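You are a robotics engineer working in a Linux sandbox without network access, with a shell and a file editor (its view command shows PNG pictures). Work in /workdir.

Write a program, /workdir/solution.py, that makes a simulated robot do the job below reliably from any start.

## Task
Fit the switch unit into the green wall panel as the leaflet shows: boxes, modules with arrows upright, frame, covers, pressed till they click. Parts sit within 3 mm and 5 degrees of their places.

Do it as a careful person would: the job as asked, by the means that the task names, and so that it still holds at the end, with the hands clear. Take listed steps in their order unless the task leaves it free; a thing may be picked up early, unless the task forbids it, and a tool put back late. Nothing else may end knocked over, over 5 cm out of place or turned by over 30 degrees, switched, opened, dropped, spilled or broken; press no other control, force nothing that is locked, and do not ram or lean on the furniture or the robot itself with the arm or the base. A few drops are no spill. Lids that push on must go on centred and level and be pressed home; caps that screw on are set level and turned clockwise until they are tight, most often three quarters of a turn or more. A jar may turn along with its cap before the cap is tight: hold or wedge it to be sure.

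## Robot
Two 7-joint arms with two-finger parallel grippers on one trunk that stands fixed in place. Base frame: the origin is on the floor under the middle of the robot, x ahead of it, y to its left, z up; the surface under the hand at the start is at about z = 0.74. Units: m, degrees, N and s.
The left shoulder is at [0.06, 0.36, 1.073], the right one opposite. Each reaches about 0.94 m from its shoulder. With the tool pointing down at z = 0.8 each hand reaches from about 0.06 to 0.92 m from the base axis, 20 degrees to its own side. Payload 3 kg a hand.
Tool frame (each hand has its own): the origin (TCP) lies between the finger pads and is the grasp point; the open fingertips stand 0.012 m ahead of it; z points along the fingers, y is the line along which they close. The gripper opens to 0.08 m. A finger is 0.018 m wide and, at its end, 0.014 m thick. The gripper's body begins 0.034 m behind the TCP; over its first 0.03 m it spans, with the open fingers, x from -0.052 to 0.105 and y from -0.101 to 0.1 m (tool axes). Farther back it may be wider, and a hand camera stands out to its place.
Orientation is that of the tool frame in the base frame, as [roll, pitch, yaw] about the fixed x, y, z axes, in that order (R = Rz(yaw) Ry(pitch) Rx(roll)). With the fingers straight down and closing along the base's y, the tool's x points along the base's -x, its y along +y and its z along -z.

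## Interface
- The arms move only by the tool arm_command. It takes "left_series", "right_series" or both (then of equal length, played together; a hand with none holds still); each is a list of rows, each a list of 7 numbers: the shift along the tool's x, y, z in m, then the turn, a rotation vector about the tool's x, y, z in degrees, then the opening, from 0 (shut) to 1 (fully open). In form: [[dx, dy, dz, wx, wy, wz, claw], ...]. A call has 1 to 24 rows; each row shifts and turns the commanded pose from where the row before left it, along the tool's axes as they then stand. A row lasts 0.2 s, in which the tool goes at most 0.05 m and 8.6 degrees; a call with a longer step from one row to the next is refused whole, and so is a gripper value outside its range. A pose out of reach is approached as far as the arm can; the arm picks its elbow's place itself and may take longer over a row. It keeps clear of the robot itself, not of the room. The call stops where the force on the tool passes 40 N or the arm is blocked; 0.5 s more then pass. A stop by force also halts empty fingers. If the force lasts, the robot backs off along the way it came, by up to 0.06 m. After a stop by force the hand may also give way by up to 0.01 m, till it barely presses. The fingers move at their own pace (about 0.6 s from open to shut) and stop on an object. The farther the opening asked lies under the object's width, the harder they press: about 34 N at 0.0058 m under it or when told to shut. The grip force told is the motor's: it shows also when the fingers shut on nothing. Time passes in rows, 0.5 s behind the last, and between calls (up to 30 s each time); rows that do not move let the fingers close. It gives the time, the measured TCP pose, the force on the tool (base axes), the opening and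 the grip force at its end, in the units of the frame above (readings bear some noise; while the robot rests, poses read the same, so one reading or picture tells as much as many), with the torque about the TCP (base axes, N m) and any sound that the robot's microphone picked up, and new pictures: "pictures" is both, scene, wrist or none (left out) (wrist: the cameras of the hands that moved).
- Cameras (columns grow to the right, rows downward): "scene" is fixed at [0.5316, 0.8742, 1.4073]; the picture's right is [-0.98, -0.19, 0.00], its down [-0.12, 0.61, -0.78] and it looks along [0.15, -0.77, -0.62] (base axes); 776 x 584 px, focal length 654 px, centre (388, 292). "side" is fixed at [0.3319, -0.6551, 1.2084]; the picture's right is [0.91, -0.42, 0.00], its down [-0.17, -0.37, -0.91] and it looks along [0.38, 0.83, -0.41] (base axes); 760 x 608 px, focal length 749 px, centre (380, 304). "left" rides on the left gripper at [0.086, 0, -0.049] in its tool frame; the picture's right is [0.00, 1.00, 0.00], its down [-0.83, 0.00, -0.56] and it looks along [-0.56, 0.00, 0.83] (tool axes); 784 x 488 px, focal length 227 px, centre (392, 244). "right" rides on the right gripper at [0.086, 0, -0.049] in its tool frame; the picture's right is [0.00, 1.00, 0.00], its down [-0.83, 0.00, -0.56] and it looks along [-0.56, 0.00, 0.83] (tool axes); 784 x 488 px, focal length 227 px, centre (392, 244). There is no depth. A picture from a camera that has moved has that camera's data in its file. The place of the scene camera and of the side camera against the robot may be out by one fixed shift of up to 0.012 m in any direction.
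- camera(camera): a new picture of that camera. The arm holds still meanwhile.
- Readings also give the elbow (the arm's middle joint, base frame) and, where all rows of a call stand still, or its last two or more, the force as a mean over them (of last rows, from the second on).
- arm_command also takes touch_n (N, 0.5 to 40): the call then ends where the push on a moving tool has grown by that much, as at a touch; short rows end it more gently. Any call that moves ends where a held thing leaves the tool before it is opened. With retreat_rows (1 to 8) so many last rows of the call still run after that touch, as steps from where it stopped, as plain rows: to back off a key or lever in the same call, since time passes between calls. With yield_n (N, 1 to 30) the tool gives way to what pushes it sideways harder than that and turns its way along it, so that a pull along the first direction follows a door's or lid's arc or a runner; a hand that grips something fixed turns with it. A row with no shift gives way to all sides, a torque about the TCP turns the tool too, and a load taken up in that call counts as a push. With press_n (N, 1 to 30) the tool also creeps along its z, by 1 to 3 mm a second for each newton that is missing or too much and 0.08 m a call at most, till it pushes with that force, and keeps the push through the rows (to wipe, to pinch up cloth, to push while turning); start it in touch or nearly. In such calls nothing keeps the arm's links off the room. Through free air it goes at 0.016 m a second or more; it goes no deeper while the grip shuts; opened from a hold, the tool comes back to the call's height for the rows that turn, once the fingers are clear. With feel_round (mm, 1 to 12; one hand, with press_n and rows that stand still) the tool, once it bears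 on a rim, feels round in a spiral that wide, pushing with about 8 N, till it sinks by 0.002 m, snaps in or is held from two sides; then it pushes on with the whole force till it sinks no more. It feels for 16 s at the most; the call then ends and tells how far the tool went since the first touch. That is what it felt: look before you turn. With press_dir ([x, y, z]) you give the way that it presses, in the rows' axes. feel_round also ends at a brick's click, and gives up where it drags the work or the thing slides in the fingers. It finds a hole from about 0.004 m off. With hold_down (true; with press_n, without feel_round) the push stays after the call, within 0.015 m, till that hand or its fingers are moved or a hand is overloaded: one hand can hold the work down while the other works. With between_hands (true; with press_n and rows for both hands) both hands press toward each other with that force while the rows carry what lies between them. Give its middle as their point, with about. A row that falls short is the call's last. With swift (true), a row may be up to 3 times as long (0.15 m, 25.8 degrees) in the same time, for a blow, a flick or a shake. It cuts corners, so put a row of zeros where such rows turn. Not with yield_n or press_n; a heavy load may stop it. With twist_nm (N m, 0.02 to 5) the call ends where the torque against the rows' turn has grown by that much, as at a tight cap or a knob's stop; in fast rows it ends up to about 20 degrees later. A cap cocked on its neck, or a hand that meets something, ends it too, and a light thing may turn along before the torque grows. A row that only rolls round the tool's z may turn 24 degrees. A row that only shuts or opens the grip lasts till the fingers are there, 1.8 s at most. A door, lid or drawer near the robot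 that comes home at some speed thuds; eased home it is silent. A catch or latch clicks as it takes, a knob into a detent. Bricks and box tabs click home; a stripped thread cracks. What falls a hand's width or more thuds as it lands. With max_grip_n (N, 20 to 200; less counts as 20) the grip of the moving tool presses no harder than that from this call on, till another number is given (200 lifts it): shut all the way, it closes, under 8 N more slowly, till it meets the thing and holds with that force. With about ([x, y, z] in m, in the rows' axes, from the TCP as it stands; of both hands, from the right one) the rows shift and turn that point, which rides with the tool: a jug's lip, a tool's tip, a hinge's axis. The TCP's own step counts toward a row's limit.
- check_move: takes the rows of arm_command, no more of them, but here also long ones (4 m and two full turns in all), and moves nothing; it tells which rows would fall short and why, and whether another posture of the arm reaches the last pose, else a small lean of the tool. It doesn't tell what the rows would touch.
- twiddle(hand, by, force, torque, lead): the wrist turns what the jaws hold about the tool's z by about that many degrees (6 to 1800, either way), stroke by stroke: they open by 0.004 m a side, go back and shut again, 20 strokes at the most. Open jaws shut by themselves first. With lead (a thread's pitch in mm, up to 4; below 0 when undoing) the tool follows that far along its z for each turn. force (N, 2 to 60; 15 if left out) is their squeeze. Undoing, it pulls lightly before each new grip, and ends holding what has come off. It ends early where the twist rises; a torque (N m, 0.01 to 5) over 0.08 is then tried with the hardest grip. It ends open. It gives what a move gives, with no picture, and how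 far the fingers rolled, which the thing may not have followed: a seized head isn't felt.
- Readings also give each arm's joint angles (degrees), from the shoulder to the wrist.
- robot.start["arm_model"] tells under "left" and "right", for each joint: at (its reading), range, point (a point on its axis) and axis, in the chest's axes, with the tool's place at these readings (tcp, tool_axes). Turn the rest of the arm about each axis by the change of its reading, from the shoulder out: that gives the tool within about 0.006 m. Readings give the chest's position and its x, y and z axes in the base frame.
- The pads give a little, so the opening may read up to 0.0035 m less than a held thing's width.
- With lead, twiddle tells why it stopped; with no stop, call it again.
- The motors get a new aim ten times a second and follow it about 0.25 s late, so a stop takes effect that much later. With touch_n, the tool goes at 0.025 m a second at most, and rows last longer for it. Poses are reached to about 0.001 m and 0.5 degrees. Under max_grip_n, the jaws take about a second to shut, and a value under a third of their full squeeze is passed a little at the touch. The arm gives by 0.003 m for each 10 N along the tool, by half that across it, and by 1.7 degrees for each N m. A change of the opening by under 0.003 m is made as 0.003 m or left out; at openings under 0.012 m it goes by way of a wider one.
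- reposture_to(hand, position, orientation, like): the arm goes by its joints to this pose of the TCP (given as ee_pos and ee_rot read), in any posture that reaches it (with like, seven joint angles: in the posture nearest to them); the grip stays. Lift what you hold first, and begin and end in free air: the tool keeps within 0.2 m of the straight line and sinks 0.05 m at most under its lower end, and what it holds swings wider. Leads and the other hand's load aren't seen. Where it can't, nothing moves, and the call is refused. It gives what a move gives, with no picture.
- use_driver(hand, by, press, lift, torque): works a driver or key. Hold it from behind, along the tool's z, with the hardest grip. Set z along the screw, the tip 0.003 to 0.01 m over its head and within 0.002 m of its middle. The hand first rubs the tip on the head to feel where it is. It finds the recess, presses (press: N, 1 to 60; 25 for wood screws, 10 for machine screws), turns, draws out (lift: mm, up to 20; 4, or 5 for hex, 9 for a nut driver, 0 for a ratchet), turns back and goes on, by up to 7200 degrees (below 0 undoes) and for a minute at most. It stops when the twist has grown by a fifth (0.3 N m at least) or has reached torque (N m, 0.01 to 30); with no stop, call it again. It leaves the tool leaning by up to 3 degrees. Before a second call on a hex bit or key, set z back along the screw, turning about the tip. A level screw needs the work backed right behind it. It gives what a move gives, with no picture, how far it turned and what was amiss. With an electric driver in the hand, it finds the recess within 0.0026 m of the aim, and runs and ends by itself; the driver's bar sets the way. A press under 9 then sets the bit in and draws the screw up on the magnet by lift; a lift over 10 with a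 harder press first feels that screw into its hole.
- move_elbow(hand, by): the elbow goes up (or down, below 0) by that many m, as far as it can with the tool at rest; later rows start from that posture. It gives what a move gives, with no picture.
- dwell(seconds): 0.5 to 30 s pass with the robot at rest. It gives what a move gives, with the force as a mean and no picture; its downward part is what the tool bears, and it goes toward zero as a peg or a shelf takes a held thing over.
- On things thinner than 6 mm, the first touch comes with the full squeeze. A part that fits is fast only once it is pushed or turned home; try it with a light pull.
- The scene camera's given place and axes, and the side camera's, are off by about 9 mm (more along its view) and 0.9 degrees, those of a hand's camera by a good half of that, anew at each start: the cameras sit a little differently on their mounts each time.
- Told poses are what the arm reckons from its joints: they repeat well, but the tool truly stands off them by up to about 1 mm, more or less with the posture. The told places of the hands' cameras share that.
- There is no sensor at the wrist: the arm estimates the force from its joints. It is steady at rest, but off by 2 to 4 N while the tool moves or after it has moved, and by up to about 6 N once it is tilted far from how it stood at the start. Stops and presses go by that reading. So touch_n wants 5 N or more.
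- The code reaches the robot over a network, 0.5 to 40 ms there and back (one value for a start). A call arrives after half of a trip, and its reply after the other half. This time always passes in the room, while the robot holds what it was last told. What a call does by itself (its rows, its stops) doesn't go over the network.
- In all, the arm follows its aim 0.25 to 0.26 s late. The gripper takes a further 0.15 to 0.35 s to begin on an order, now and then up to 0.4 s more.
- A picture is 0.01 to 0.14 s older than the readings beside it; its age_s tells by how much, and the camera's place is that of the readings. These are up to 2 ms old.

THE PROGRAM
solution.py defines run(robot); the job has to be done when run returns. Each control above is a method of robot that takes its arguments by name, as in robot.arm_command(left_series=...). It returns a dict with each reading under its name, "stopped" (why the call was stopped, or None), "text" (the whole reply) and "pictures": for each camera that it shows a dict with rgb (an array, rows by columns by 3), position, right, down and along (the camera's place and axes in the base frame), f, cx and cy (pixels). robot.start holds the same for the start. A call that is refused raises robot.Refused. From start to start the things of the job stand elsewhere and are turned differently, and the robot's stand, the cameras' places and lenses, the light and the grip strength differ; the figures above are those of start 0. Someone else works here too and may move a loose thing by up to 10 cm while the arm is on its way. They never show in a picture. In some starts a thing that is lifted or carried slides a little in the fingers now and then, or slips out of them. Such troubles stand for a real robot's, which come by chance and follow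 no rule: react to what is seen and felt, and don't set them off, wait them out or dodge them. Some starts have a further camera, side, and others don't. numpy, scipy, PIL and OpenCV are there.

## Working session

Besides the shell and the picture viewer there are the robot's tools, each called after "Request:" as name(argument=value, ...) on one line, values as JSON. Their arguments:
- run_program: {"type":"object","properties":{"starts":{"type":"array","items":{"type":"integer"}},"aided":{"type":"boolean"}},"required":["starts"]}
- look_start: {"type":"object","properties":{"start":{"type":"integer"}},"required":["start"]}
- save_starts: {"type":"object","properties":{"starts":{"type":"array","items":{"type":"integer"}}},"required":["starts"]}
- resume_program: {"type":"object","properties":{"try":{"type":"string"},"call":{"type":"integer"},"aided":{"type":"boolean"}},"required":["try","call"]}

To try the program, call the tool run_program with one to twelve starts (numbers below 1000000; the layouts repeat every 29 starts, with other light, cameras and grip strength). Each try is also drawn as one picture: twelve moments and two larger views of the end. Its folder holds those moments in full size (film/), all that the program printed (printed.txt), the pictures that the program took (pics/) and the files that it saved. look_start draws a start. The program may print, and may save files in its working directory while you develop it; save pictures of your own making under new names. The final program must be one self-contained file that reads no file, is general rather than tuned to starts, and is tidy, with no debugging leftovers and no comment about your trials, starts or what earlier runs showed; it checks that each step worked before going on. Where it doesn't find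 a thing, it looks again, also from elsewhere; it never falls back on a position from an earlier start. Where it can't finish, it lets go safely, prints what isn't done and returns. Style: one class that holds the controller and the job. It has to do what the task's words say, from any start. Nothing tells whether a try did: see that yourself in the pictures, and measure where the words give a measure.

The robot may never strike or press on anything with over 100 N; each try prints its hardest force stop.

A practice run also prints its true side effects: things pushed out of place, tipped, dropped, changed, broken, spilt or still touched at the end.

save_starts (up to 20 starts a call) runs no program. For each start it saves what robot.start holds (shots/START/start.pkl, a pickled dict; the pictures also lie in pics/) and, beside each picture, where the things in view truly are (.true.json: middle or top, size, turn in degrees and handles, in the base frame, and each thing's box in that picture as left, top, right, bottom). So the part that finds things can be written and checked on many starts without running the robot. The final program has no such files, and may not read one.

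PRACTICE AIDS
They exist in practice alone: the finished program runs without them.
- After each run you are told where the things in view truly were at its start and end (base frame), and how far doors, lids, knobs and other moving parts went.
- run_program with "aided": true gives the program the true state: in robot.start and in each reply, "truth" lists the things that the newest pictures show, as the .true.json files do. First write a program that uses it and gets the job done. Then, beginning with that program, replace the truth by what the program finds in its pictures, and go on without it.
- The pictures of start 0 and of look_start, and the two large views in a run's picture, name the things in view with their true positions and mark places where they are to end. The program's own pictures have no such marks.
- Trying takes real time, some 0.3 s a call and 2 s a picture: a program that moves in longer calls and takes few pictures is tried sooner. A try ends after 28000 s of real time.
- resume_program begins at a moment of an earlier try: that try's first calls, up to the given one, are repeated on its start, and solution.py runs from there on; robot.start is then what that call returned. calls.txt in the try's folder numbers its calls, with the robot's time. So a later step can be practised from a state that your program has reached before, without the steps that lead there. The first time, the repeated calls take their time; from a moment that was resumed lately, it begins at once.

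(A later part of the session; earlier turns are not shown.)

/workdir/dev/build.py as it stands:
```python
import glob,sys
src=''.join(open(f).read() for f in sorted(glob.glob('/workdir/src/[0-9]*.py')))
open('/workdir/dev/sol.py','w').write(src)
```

Request:
run_program(starts=[2,3,5,6,7,9,10,12,18,26], aided=true)

```text
start 2: the program ran to its end; ended at 49 s after 18 calls; force stops 0; side effects: none; picture: runs/009_start2/film.png
truly, at the start (base frame, m): grey triple frame middle [0.75, 0.0, 0.764], turned -90.0 degrees; orange cavity box middle [0.575, 0.217, 0.775], turned -90.0 degrees; orange cavity box middle [0.575, 0.32, 0.775], turned -90.0 degrees; orange cavity box middle [0.68, 0.217, 0.775], turned -90.0 degrees; black switch module middle [0.478, -0.218, 0.76], turned -30.0 degrees; rocker cover middle [0.772, 0.322, 0.761], turned -116.0 degrees; blue dimmer module middle [0.769, -0.233, 0.772], turned 165.0 degrees; knob cover middle [0.718, -0.322, 0.764], turned -180.0 degrees; red socket module middle [0.575, -0.217, 0.772], turned -90.0 degrees; socket cover middle [0.765, 0.17, 0.761], turned -90.0 degrees; green wall panel middle [0.6, 0.0, 0.784], turned -90.0 degrees; switch kit board middle [0.66, 0.0, 0.75], turned -90.0 degrees
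truly, at the end (base frame, m): grey triple frame middle [0.75, 0.0, 0.764], turned -90.0 degrees; orange cavity box middle [0.575, 0.217, 0.775], turned -90.0 degrees; orange cavity box middle [0.575, 0.32, 0.775], turned -90.0 degrees; orange cavity box middle [0.68, 0.217, 0.775], turned -90.0 degrees; black switch module middle [0.478, -0.218, 0.76], turned -30.0 degrees; rocker cover middle [0.772, 0.322, 0.761], turned -116.0 degrees; blue dimmer module middle [0.769, -0.233, 0.772], turned 165.0 degrees; knob cover middle [0.718, -0.322, 0.764], turned -180.0 degrees; red socket module middle [0.575, -0.217, 0.772], turned -90.0 degrees; socket cover middle [0.765, 0.17, 0.761], turned -90.0 degrees; green wall panel middle [0.6, 0.0, 0.784], turned -90.0 degrees; switch kit board middle [0.66, 0.0, 0.75], turned -90.0 degrees; switch unit leaflet middle [0.995, -0.01, 0.873], turned -91.0 degrees
right [-1.65 -0.99 13.6   0.2  -0.14  0.45] [599.46  -0.15 815.5    0.     0.    -0.09] 16.7
True
True
left [ 1.94  4.77  0.58  0.25  0.32 -0.12] [600.26  -0.1  817.03   0.     0.     0.18] 41.7
True
True

start 3: the program ran to its end; ended at 50 s after 18 calls; force stops 0; side effects: none; picture: runs/009_start3/film.png
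truly, at the start (base frame, m): grey triple frame middle [0.8, 0.0, 0.764], turned -90.0 degrees; orange cavity box middle [0.625, 0.217, 0.775], turned -90.0 degrees; orange cavity box middle [0.625, 0.32, 0.775], turned -90.0 degrees; orange cavity box middle [0.73, 0.217, 0.775], turned -90.0 degrees; black switch module middle [0.579, -0.35, 0.772], turned 107.0 degrees; rocker cover middle [0.718, 0.33, 0.761], turned 88.0 degrees; blue dimmer module middle [0.803, -0.212, 0.772], turned 88.0 degrees; knob cover middle [0.788, -0.317, 0.764], turned -164.0 degrees; red socket module middle [0.532, -0.145, 0.76], turned 81.0 degrees; socket cover middle [0.867, 0.193, 0.757], turned 175.0 degrees; green wall panel middle [0.65, 0.0, 0.784], turned -90.0 degrees; switch kit board middle [0.71, 0.0, 0.75], turned -90.0 degrees
truly, at the end (base frame, m): grey triple frame middle [0.8, 0.0, 0.764], turned -90.0 degrees; orange cavity box middle [0.625, 0.217, 0.775], turned -90.0 degrees; orange cavity box middle [0.625, 0.32, 0.775], turned -90.0 degrees; orange cavity box middle [0.73, 0.217, 0.775], turned -90.0 degrees; black switch module middle [0.579, -0.35, 0.772], turned 107.0 degrees; rocker cover middle [0.718, 0.33, 0.761], turned 88.0 degrees; blue dimmer module middle [0.803, -0.212, 0.772], turned 88.0 degrees; knob cover middle [0.788, -0.317, 0.764], turned -164.0 degrees; red socket module middle [0.532, -0.145, 0.76], turned 81.0 degrees; socket cover middle [0.867, 0.193, 0.757], turned 175.0 degrees; green wall panel middle [0.65, 0.0, 0.784], turned -90.0 degrees; switch kit board middle [0.71, 0.0, 0.75], turned -90.0 degrees; switch unit leaflet middle [1.032, -0.018, 0.873], turned -95.0 degrees
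right [-1.78 -0.1   6.74 -0.1   0.15  0.45] [649.95  -0.71 816.97   0.     0.    -0.37] 17.2
True
True
left [-0.87 -1.76  4.16 -0.27 -0.2  -0.35] [649.88   0.19 815.62   0.     0.     0.38] 43.0
True
True

start 5: the program ran to its end; ended at 49 s after 18 calls; force stops 0; side effects: none; picture: runs/009_start5/film.png
truly, at the start (base frame, m): grey triple frame middle [0.7, -0.05, 0.764], turned -90.0 degrees; orange cavity box middle [0.525, 0.167, 0.775], turned -90.0 degrees; orange cavity box middle [0.615, 0.271, 0.775], turned -180.0 degrees; orange cavity box middle [0.63, 0.167, 0.775], turned -90.0 degrees; black switch module middle [0.529, -0.393, 0.772], turned -60.0 degrees; rocker cover middle [0.705, 0.269, 0.761], turned -110.0 degrees; blue dimmer module middle [0.702, -0.231, 0.772], turned -149.0 degrees; knob cover middle [0.684, -0.403, 0.764], turned -50.0 degrees; red socket module middle [0.427, -0.145, 0.76], turned 140.0 degrees; socket cover middle [0.767, 0.168, 0.757], turned 1.0 degrees; green wall panel middle [0.55, -0.05, 0.784], turned -90.0 degrees; switch kit board middle [0.61, -0.05, 0.75], turned -90.0 degrees; switch unit leaflet middle [0.871, -0.18, 0.873], turned -88.0 degrees
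truly, at the end (base frame, m): grey triple frame middle [0.7, -0.05, 0.764], turned -90.0 degrees; orange cavity box middle [0.525, 0.167, 0.775], turned -90.0 degrees; orange cavity box middle [0.615, 0.271, 0.775], turned -180.0 degrees; orange cavity box middle [0.63, 0.167, 0.775], turned -90.0 degrees; black switch module middle [0.529, -0.393, 0.772], turned -60.0 degrees; rocker cover middle [0.705, 0.269, 0.761], turned -110.0 degrees; blue dimmer module middle [0.702, -0.231, 0.772], turned -149.0 degrees; knob cover middle [0.684, -0.403, 0.764], turned -50.0 degrees; red socket module middle [0.427, -0.145, 0.76], turned 140.0 degrees; socket cover middle [0.767, 0.168, 0.757], turned 1.0 degrees; green wall panel middle [0.55, -0.05, 0.784], turned -90.0 degrees; switch kit board middle [0.61, -0.05, 0.75], turned -90.0 degrees; switch unit leaflet middle [0.871, -0.18, 0.873], turned -88.0 degrees
right [ 1.57 -3.9   4.69  0.24 -0.18  0.31] [549.88 -50.32 816.04   0.     0.    -0.29] 17.1
True
True
left [ 0.97  3.5  11.98 -0.   -0.06 -0.01] [549.45 -50.33 816.3    0.     0.     0.07] 41.8
True
True

start 6: the program crashed; ended at 45 s after 16 calls; force stops 0; side effects: none; picture: runs/009_start6/film.png
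truly, at the start (base frame, m): grey triple frame middle [0.8, 0.15, 0.764], turned -90.0 degrees; orange cavity box middle [0.834, 0.417, 0.775], turned 93.0 degrees; orange cavity box middle [0.621, 0.4, 0.775], turned 29.0 degrees; orange cavity box middle [0.73, 0.367, 0.775], turned -90.0 degrees; black switch module middle [0.527, -0.121, 0.76], turned 50.0 degrees; rocker cover middle [0.73, 0.465, 0.761], turned -90.0 degrees; blue dimmer module middle [0.767, -0.01, 0.772], turned 180.0 degrees; knob cover middle [0.637, -0.183, 0.764], turned -147.0 degrees; red socket module middle [0.532, 0.216, 0.76], turned 72.0 degrees; socket cover middle [0.863, 0.312, 0.758], turned 170.0 degrees; green wall panel middle [0.65, 0.15, 0.784], turned -90.0 degrees
truly, at the end (base frame, m): grey triple frame middle [0.8, 0.15, 0.764], turned -90.0 degrees; orange cavity box middle [0.834, 0.417, 0.775], turned 93.0 degrees; orange cavity box middle [0.621, 0.4, 0.775], turned 29.0 degrees; orange cavity box middle [0.73, 0.367, 0.775], turned -90.0 degrees; black switch module middle [0.527, -0.121, 0.76], turned 50.0 degrees; rocker cover middle [0.73, 0.465, 0.761], turned -90.0 degrees; blue dimmer module middle [0.767, -0.01, 0.772], turned 180.0 degrees; knob cover middle [0.637, -0.183, 0.764], turned -147.0 degrees; red socket module middle [0.532, 0.216, 0.76], turned 72.0 degrees; socket cover middle [0.863, 0.312, 0.758], turned 170.0 degrees; green wall panel middle [0.65, 0.15, 0.784], turned -90.0 degrees; switch kit board middle [0.71, 0.15, 0.75], turned -90.0 degrees; switch unit leaflet middle [1.042, 0.144, 0.873], turned -94.0 degrees
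Traceback (most recent call last):
  File "solution.py", line 9, in run
    spy.tag='cal'; F.calibrate(hand)
                   ~~~~~~~~~~~^^^^^^
  File "/workdir/dev/sol.py", line 685, in calibrate
    raise Trouble(f"the {hand} camera could not be calibrated")
sol.Trouble: the right camera could not be calibrated

start 7: the program crashed; ended at 0 s after 1 calls; force stops 0; side effects: none; picture: runs/009_start7/film.png
truly, at the start (base frame, m): grey triple frame middle [0.8, 0.05, 0.764], turned -90.0 degrees; orange cavity box middle [0.625, 0.267, 0.775], turned -90.0 degrees; orange cavity box middle [0.625, 0.37, 0.775], turned -90.0 degrees; orange cavity box middle [0.73, 0.267, 0.775], turned -90.0 degrees; black switch module middle [0.541, -0.289, 0.76], turned -5.0 degrees; rocker cover middle [0.793, 0.368, 0.761], turned -180.0 degrees; blue dimmer module middle [0.769, -0.179, 0.772], turned 128.0 degrees; knob cover middle [0.749, -0.297, 0.764], turned 44.0 degrees; red socket module middle [0.527, -0.083, 0.76], turned 118.0 degrees; socket cover middle [0.844, 0.222, 0.761], turned 119.0 degrees; green wall panel middle [0.65, 0.05, 0.784], turned -90.0 degrees; switch kit board middle [0.71, 0.05, 0.75], turned -90.0 degrees
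truly, at the end (base frame, m): grey triple frame middle [0.8, 0.05, 0.764], turned -90.0 degrees; orange cavity box middle [0.625, 0.267, 0.775], turned -90.0 degrees; orange cavity box middle [0.625, 0.37, 0.775], turned -90.0 degrees; orange cavity box middle [0.73, 0.267, 0.775], turned -90.0 degrees; black switch module middle [0.541, -0.289, 0.76], turned -5.0 degrees; rocker cover middle [0.793, 0.368, 0.761], turned -180.0 degrees; blue dimmer module middle [0.769, -0.179, 0.772], turned 128.0 degrees; knob cover middle [0.749, -0.297, 0.764], turned 44.0 degrees; red socket module middle [0.527, -0.083, 0.76], turned 118.0 degrees; socket cover middle [0.844, 0.222, 0.761], turned 119.0 degrees; green wall panel middle [0.65, 0.05, 0.784], turned -90.0 degrees; switch kit board middle [0.71, 0.05, 0.75], turned -90.0 degrees
Traceback (most recent call last):
  File "solution.py", line 9, in run
    spy.tag='cal'; F.calibrate(hand)
                   ~~~~~~~~~~~^^^^^^
  File "/workdir/dev/sol.py", line 674, in calibrate
    self.find_panel(hand)
    ~~~~~~~~~~~~~~~^^^^^^
  File "/workdir/dev/sol.py", line 661, in find_panel
    pose = self.spot_panel(self.look(hand))
                           ~~~~~~~~~^^^^^^
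  File "/workdir/dev/sol.py", line 353, in look
    if self.send(hand, [self.aim[hand]], look=True):
       ~~~~~~~~~^^^^^^^^^^^^^^^^^^^^^^^^^^^^^^^^^^^
  File "/workdir/dev/sol.py", line 319, in send
    self.reply = self.robot.arm_command(**{hand + "_series": rows}, **options, **pictures)
                 ~~~~~~~~~~~~~~~~~~~~~~^^^^^^^^^^^^^^^^^^^^^^^^^^^^^^^^^^^^^^^^^^^^^^^^^^^
  File "/workdir/dev/wrap.py", line 9, in call
    r=f(*a,**k); s.n+=1; s.last=r
Refused: 1.0012500000000002 is not a number from 0 to 1

start 9: the program ran to its end; ended at 47 s after 17 calls; force stops 0; side effects: none; picture: runs/009_start9/film.png
truly, at the start (base frame, m): grey triple frame middle [0.8, 0.05, 0.764], turned -90.0 degrees; orange cavity box middle [0.625, 0.267, 0.775], turned -90.0 degrees; orange cavity box middle [0.625, 0.37, 0.775], turned -90.0 degrees; orange cavity box middle [0.73, 0.267, 0.775], turned -90.0 degrees; black switch module middle [0.625, -0.27, 0.772], turned -90.0 degrees; rocker cover middle [0.765, 0.381, 0.761], turned 175.0 degrees; blue dimmer module middle [0.758, -0.176, 0.772], turned 1.0 degrees; knob cover middle [0.817, -0.289, 0.764], turned 142.0 degrees; red socket module middle [0.535, -0.204, 0.76], turned -88.0 degrees; socket cover middle [0.836, 0.254, 0.761], turned 178.0 degrees; green wall panel middle [0.65, 0.05, 0.784], turned -90.0 degrees; switch kit board middle [0.71, 0.05, 0.75], turned -90.0 degrees
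truly, at the end (base frame, m): grey triple frame middle [0.8, 0.05, 0.764], turned -90.0 degrees; orange cavity box middle [0.625, 0.267, 0.775], turned -90.0 degrees; orange cavity box middle [0.625, 0.37, 0.775], turned -90.0 degrees; orange cavity box middle [0.73, 0.267, 0.775], turned -90.0 degrees; black switch module middle [0.625, -0.27, 0.772], turned -90.0 degrees; rocker cover middle [0.765, 0.381, 0.761], turned 175.0 degrees; blue dimmer module middle [0.758, -0.176, 0.772], turned 1.0 degrees; knob cover middle [0.817, -0.289, 0.764], turned 142.0 degrees; red socket module middle [0.535, -0.204, 0.76], turned -88.0 degrees; socket cover middle [0.836, 0.254, 0.761], turned 178.0 degrees; green wall panel middle [0.65, 0.05, 0.784], turned -90.0 degrees; switch kit board middle [0.71, 0.05, 0.75], turned -90.0 degrees; switch unit leaflet middle [1.043, -0.024, 0.873], turned -87.0 degrees
right [-0.63 -0.91 -5.33  0.34 -0.26  0.77] [651.02  49.17 817.57   0.     0.    -0.41] 15.3
True
True
left [-1.01 -5.43 -0.55 -0.13 -0.09 -0.33] [650.11  50.38 816.7    0.     0.     0.02] 40.0
True
True

start 10: the program crashed; ended at 42 s after 13 calls; force stops 0; side effects: none; picture: runs/009_start10/film.png
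truly, at the start (base frame, m): grey triple frame middle [0.75, 0.15, 0.764], turned -90.0 degrees; orange cavity box middle [0.575, 0.367, 0.775], turned -90.0 degrees; orange cavity box middle [0.649, 0.47, 0.775], turned -126.0 degrees; orange cavity box middle [0.68, 0.367, 0.775], turned -90.0 degrees; black switch module middle [0.487, -0.079, 0.76], turned 29.0 degrees; rocker cover middle [0.742, 0.453, 0.761], turned 180.0 degrees; blue dimmer module middle [0.79, -0.036, 0.772], turned 161.0 degrees; knob cover middle [0.636, -0.165, 0.764], turned -179.0 degrees; red socket module middle [0.476, -0.18, 0.76], turned -83.0 degrees; socket cover middle [0.765, 0.32, 0.761], turned -90.0 degrees; green wall panel middle [0.6, 0.15, 0.784], turned -90.0 degrees; switch kit board middle [0.66, 0.15, 0.75], turned -90.0 degrees
truly, at the end (base frame, m): grey triple frame middle [0.75, 0.15, 0.764], turned -90.0 degrees; orange cavity box middle [0.575, 0.367, 0.775], turned -90.0 degrees; orange cavity box middle [0.649, 0.47, 0.775], turned -126.0 degrees; orange cavity box middle [0.68, 0.367, 0.775], turned -90.0 degrees; black switch module middle [0.487, -0.079, 0.76], turned 29.0 degrees; rocker cover middle [0.742, 0.453, 0.761], turned 180.0 degrees; blue dimmer module middle [0.79, -0.036, 0.772], turned 161.0 degrees; knob cover middle [0.636, -0.165, 0.764], turned -179.0 degrees; red socket module middle [0.476, -0.18, 0.76], turned -83.0 degrees; socket cover middle [0.765, 0.32, 0.761], turned -90.0 degrees; green wall panel middle [0.6, 0.15, 0.784], turned -90.0 degrees; switch kit board middle [0.66, 0.15, 0.75], turned -90.0 degrees; switch unit leaflet middle [0.991, 0.227, 0.873], turned -102.0 degrees
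Traceback (most recent call last):
  File "solution.py", line 9, in run
    spy.tag='cal'; F.calibrate(hand)
                   ~~~~~~~~~~~^^^^^^
  File "/workdir/dev/sol.py", line 685, in calibrate
    raise Trouble(f"the {hand} camera could not be calibrated")
sol.Trouble: the right camera could not be calibrated

start 12: the program crashed; ended at 43 s after 13 calls; force stops 0; side effects: none; picture: runs/009_start12/film.png
truly, at the start (base frame, m): grey triple frame middle [0.75, 0.15, 0.764], turned -90.0 degrees; orange cavity box middle [0.575, 0.367, 0.775], turned -90.0 degrees; orange cavity box middle [0.679, 0.475, 0.775], turned 36.0 degrees; orange cavity box middle [0.68, 0.367, 0.775], turned -90.0 degrees; black switch module middle [0.552, -0.191, 0.772], turned -52.0 degrees; rocker cover middle [0.791, 0.466, 0.761], turned -10.0 degrees; blue dimmer module middle [0.64, -0.081, 0.772], turned -161.0 degrees; knob cover middle [0.752, -0.209, 0.764], turned -179.0 degrees; red socket module middle [0.506, -0.08, 0.768], turned -33.0 degrees; socket cover middle [0.765, 0.32, 0.761], turned -90.0 degrees; green wall panel middle [0.6, 0.15, 0.784], turned -90.0 degrees; switch kit board middle [0.66, 0.15, 0.75], turned -90.0 degrees
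truly, at the end (base frame, m): grey triple frame middle [0.75, 0.15, 0.764], turned -90.0 degrees; orange cavity box middle [0.575, 0.367, 0.775], turned -90.0 degrees; orange cavity box middle [0.679, 0.475, 0.775], turned 36.0 degrees; orange cavity box middle [0.68, 0.367, 0.775], turned -90.0 degrees; black switch module middle [0.552, -0.191, 0.772], turned -52.0 degrees; rocker cover middle [0.791, 0.466, 0.761], turned -10.0 degrees; blue dimmer module middle [0.64, -0.081, 0.772], turned -161.0 degrees; knob cover middle [0.752, -0.209, 0.764], turned -179.0 degrees; red socket module middle [0.506, -0.08, 0.768], turned -33.0 degrees; socket cover middle [0.765, 0.32, 0.761], turned -90.0 degrees; green wall panel middle [0.6, 0.15, 0.784], turned -90.0 degrees; switch kit board middle [0.66, 0.15, 0.75], turned -90.0 degrees; switch unit leaflet middle [0.957, 0.159, 0.873], turned -94.0 degrees
Traceback (most recent call last):
  File "solution.py", line 9, in run
    spy.tag='cal'; F.calibrate(hand)
                   ~~~~~~~~~~~^^^^^^
  File "/workdir/dev/sol.py", line 685, in calibrate
    raise Trouble(f"the {hand} camera could not be calibrated")
sol.Trouble: the right camera could not be calibrated

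start 18: the program ran to its end; ended at 49 s after 18 calls; force stops 0; side effects: none; picture: runs/009_start18/film.png
truly, at the start (base frame, m): grey triple frame middle [0.75, 0.0, 0.764], turned -90.0 degrees; orange cavity box middle [0.575, 0.217, 0.775], turned -90.0 degrees; orange cavity box middle [0.575, 0.32, 0.775], turned -90.0 degrees; orange cavity box middle [0.68, 0.217, 0.775], turned -90.0 degrees; black switch module middle [0.563, -0.341, 0.772], turned 156.0 degrees; rocker cover middle [0.74, 0.305, 0.761], turned 141.0 degrees; blue dimmer module middle [0.812, -0.225, 0.768], turned 105.0 degrees; knob cover middle [0.705, -0.324, 0.764], turned 87.0 degrees; red socket module middle [0.541, -0.207, 0.772], turned 163.0 degrees; socket cover middle [0.795, 0.218, 0.761], turned 16.0 degrees; green wall panel middle [0.6, 0.0, 0.784], turned -90.0 degrees; switch kit board middle [0.66, 0.0, 0.75], turned -90.0 degrees
truly, at the end (base frame, m): grey triple frame middle [0.75, 0.0, 0.764], turned -90.0 degrees; orange cavity box middle [0.575, 0.217, 0.775], turned -90.0 degrees; orange cavity box middle [0.575, 0.32, 0.775], turned -90.0 degrees; orange cavity box middle [0.68, 0.217, 0.775], turned -90.0 degrees; black switch module middle [0.563, -0.341, 0.772], turned 156.0 degrees; rocker cover middle [0.74, 0.305, 0.761], turned 141.0 degrees; blue dimmer module middle [0.812, -0.225, 0.768], turned 105.0 degrees; knob cover middle [0.705, -0.324, 0.764], turned 87.0 degrees; red socket module middle [0.541, -0.207, 0.772], turned 163.0 degrees; socket cover middle [0.795, 0.218, 0.761], turned 16.0 degrees; green wall panel middle [0.6, 0.0, 0.784], turned -90.0 degrees; switch kit board middle [0.66, 0.0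, 0.75], turned -90.0 degrees; switch unit leaflet middle [0.999, -0.037, 0.873], turned -78.0 degrees
right [ 0.23 -0.4   7.37  0.14 -0.64  0.07] [600.09  -0.06 817.69   0.     0.    -0.54] 17.3
True
True
left [ 0.16  3.8   6.61 -0.27  0.2  -0.07] [599.79   0.07 816.17   0.     0.    -0.11] 42.3
True
True

start 26: the program crashed; ended at 54 s after 21 calls; force stops 0; side effects: none; picture: runs/009_start26/film.png
truly, at the start (base frame, m): grey triple frame middle [0.75, 0.05, 0.764], turned -90.0 degrees; orange cavity box middle [0.575, 0.267, 0.775], turned -90.0 degrees; orange cavity box middle [0.575, 0.37, 0.775], turned -90.0 degrees; orange cavity box middle [0.68, 0.267, 0.775], turned -90.0 degrees; black switch module middle [0.477, -0.278, 0.76], turned -95.0 degrees; rocker cover middle [0.774, 0.352, 0.761], turned 162.0 degrees; blue dimmer module middle [0.73, -0.161, 0.772], turned 2.0 degrees; knob cover middle [0.762, -0.285, 0.764], turned 41.0 degrees; red socket module middle [0.527, -0.175, 0.772], turned -98.0 degrees; socket cover middle [0.778, 0.259, 0.761], turned -160.0 degrees; green wall panel middle [0.6, 0.05, 0.784], turned -90.0 degrees; switch kit board middle [0.66, 0.05, 0.75], turned -90.0 degrees
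truly, at the end (base frame, m): grey triple frame middle [0.75, 0.05, 0.764], turned -90.0 degrees; orange cavity box middle [0.575, 0.267, 0.775], turned -90.0 degrees; orange cavity box middle [0.575, 0.37, 0.775], turned -90.0 degrees; orange cavity box middle [0.68, 0.267, 0.775], turned -90.0 degrees; black switch module middle [0.477, -0.278, 0.76], turned -95.0 degrees; rocker cover middle [0.774, 0.352, 0.761], turned 162.0 degrees; blue dimmer module middle [0.73, -0.161, 0.772], turned 2.0 degrees; knob cover middle [0.762, -0.285, 0.764], turned 41.0 degrees; red socket module middle [0.527, -0.175, 0.772], turned -98.0 degrees; socket cover middle [0.778, 0.259, 0.761], turned -160.0 degrees; green wall panel middle [0.6, 0.05, 0.784], turned -90.0 degrees; switch kit board middle [0.66, 0.05, 0.75], turned -90.0 degrees; switch unit leaflet middle [0.974, 0.067, 0.873], turned -91.0 degrees; white mailer left front ear middle [0.641, -0.114, 0.526], turned to -0.0 degrees (shut 90.0, open 0.0)
truly, parts that move: white mailer left front ear turns from 90 (shut) to 0 (open) degrees: -0 at the start, -0 to -0 on the way, -0 at the end
Traceback (most recent call last):
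  File "solution.py", line 9, in run
    spy.tag='cal'; F.calibrate(hand)
                   ~~~~~~~~~~~^^^^^^
  File "/workdir/dev/sol.py", line 685, in calibrate
    raise Trouble(f"the {hand} camera could not be calibrated")
sol.Trouble: the right camera could not be calibrated
```

```bash
cd /workdir/dev && cat > t5.py <<'EOF'
from off import *
ims=[]
for s in (2,5,18,9):
    L=pickle.load(open(f'/workdir/runs/009_start{s}/log.pkl','rb'))
    print(s,[(e['tag'],e['hand']) for e in L])
    e=[e for e in L if e['hand']=='left'][1]; ims.append(e['pic']['rgb'][...,::-1])
    print([t for t in e['truth'] if 'leaflet' in t['name']], e['read']['left_ee_pos'])
cv2.imwrite('/workdir/view/a.png',np.vstack([np.hstack(ims[:2]),np.hstack(ims[2:])]))
EOF
python3 t5.py; cat /workdir/runs/009_start26/printed.txt | head; cat /workdir/runs/009_start26/calls.txt | cut -c1-150 | head -30
```

```text
2 [('cal', 'right'), ('cal', 'right'), ('cal', 'right'), ('cal', 'right'), ('cal', 'right'), ('cal', 'right'), ('survey', 'right'), ('survey', 'right'), ('cal', 'left'), ('cal', 'left'), ('cal', 'left'), ('cal', 'left'), ('cal', 'left'), ('cal', 'left'), ('survey', 'left'), ('survey', 'left')]
[] [0.4524, -0.0044, 1.0166]
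5 [('cal', 'right'), ('cal', 'right'), ('cal', 'right'), ('cal', 'right'), ('cal', 'right'), ('cal', 'right'), ('survey', 'right'), ('survey', 'right'), ('cal', 'left'), ('cal', 'left'), ('cal', 'left'), ('cal', 'left'), ('cal', 'left'), ('cal', 'left'), ('survey', 'left'), ('survey', 'left')]
[] [0.3969, -0.0509, 1.0223]
18 [('cal', 'right'), ('cal', 'right'), ('cal', 'right'), ('cal', 'right'), ('cal', 'right'), ('cal', 'right'), ('survey', 'right'), ('survey', 'right'), ('cal', 'left'), ('cal', 'left'), ('cal', 'left'), ('cal', 'left'), ('cal', 'left'), ('cal', 'left'), ('survey', 'left'), ('survey', 'left')]
[] [0.4454, -0.0026, 1.0168]
9 [('cal', 'right'), ('cal', 'right'), ('cal', 'right'), ('cal', 'right'), ('cal', 'right'), ('survey', 'right'), ('survey', 'right'), ('cal', 'left'), ('cal', 'left'), ('cal', 'left'), ('cal', 'left'), ('cal', 'left'), ('cal', 'left'), ('survey', 'left'), ('survey', 'left')]
[] [0.5097, 0.0501, 1.0155]
Traceback (most recent call last):
  File "solution.py", line 9, in run
    spy.tag='cal'; F.calibrate(hand)
                   ~~~~~~~~~~~^^^^^^
  File "/workdir/dev/sol.py", line 685, in calibrate
    raise Trouble(f"the {hand} camera could not be calibrated")
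1 1.0 s arm_command
2 3.4 s arm_command
3 5.8 s arm_command
4 7.7 s arm_command
5 10.1 s arm_command
6 13.6 s arm_command
7 16.4 s arm_command
8 18.5 s arm_command
9 22.9 s arm_command
10 24.7 s arm_command
11 26.7 s arm_command
12 29.0 s arm_command
13 32.6 s arm_command
14 35.3 s arm_command
15 37.4 s arm_command
16 41.7 s arm_command
17 43.5 s arm_command
18 45.5 s arm_command
19 47.9 s arm_command
20 51.4 s arm_command
21 54.2 s arm_command
```

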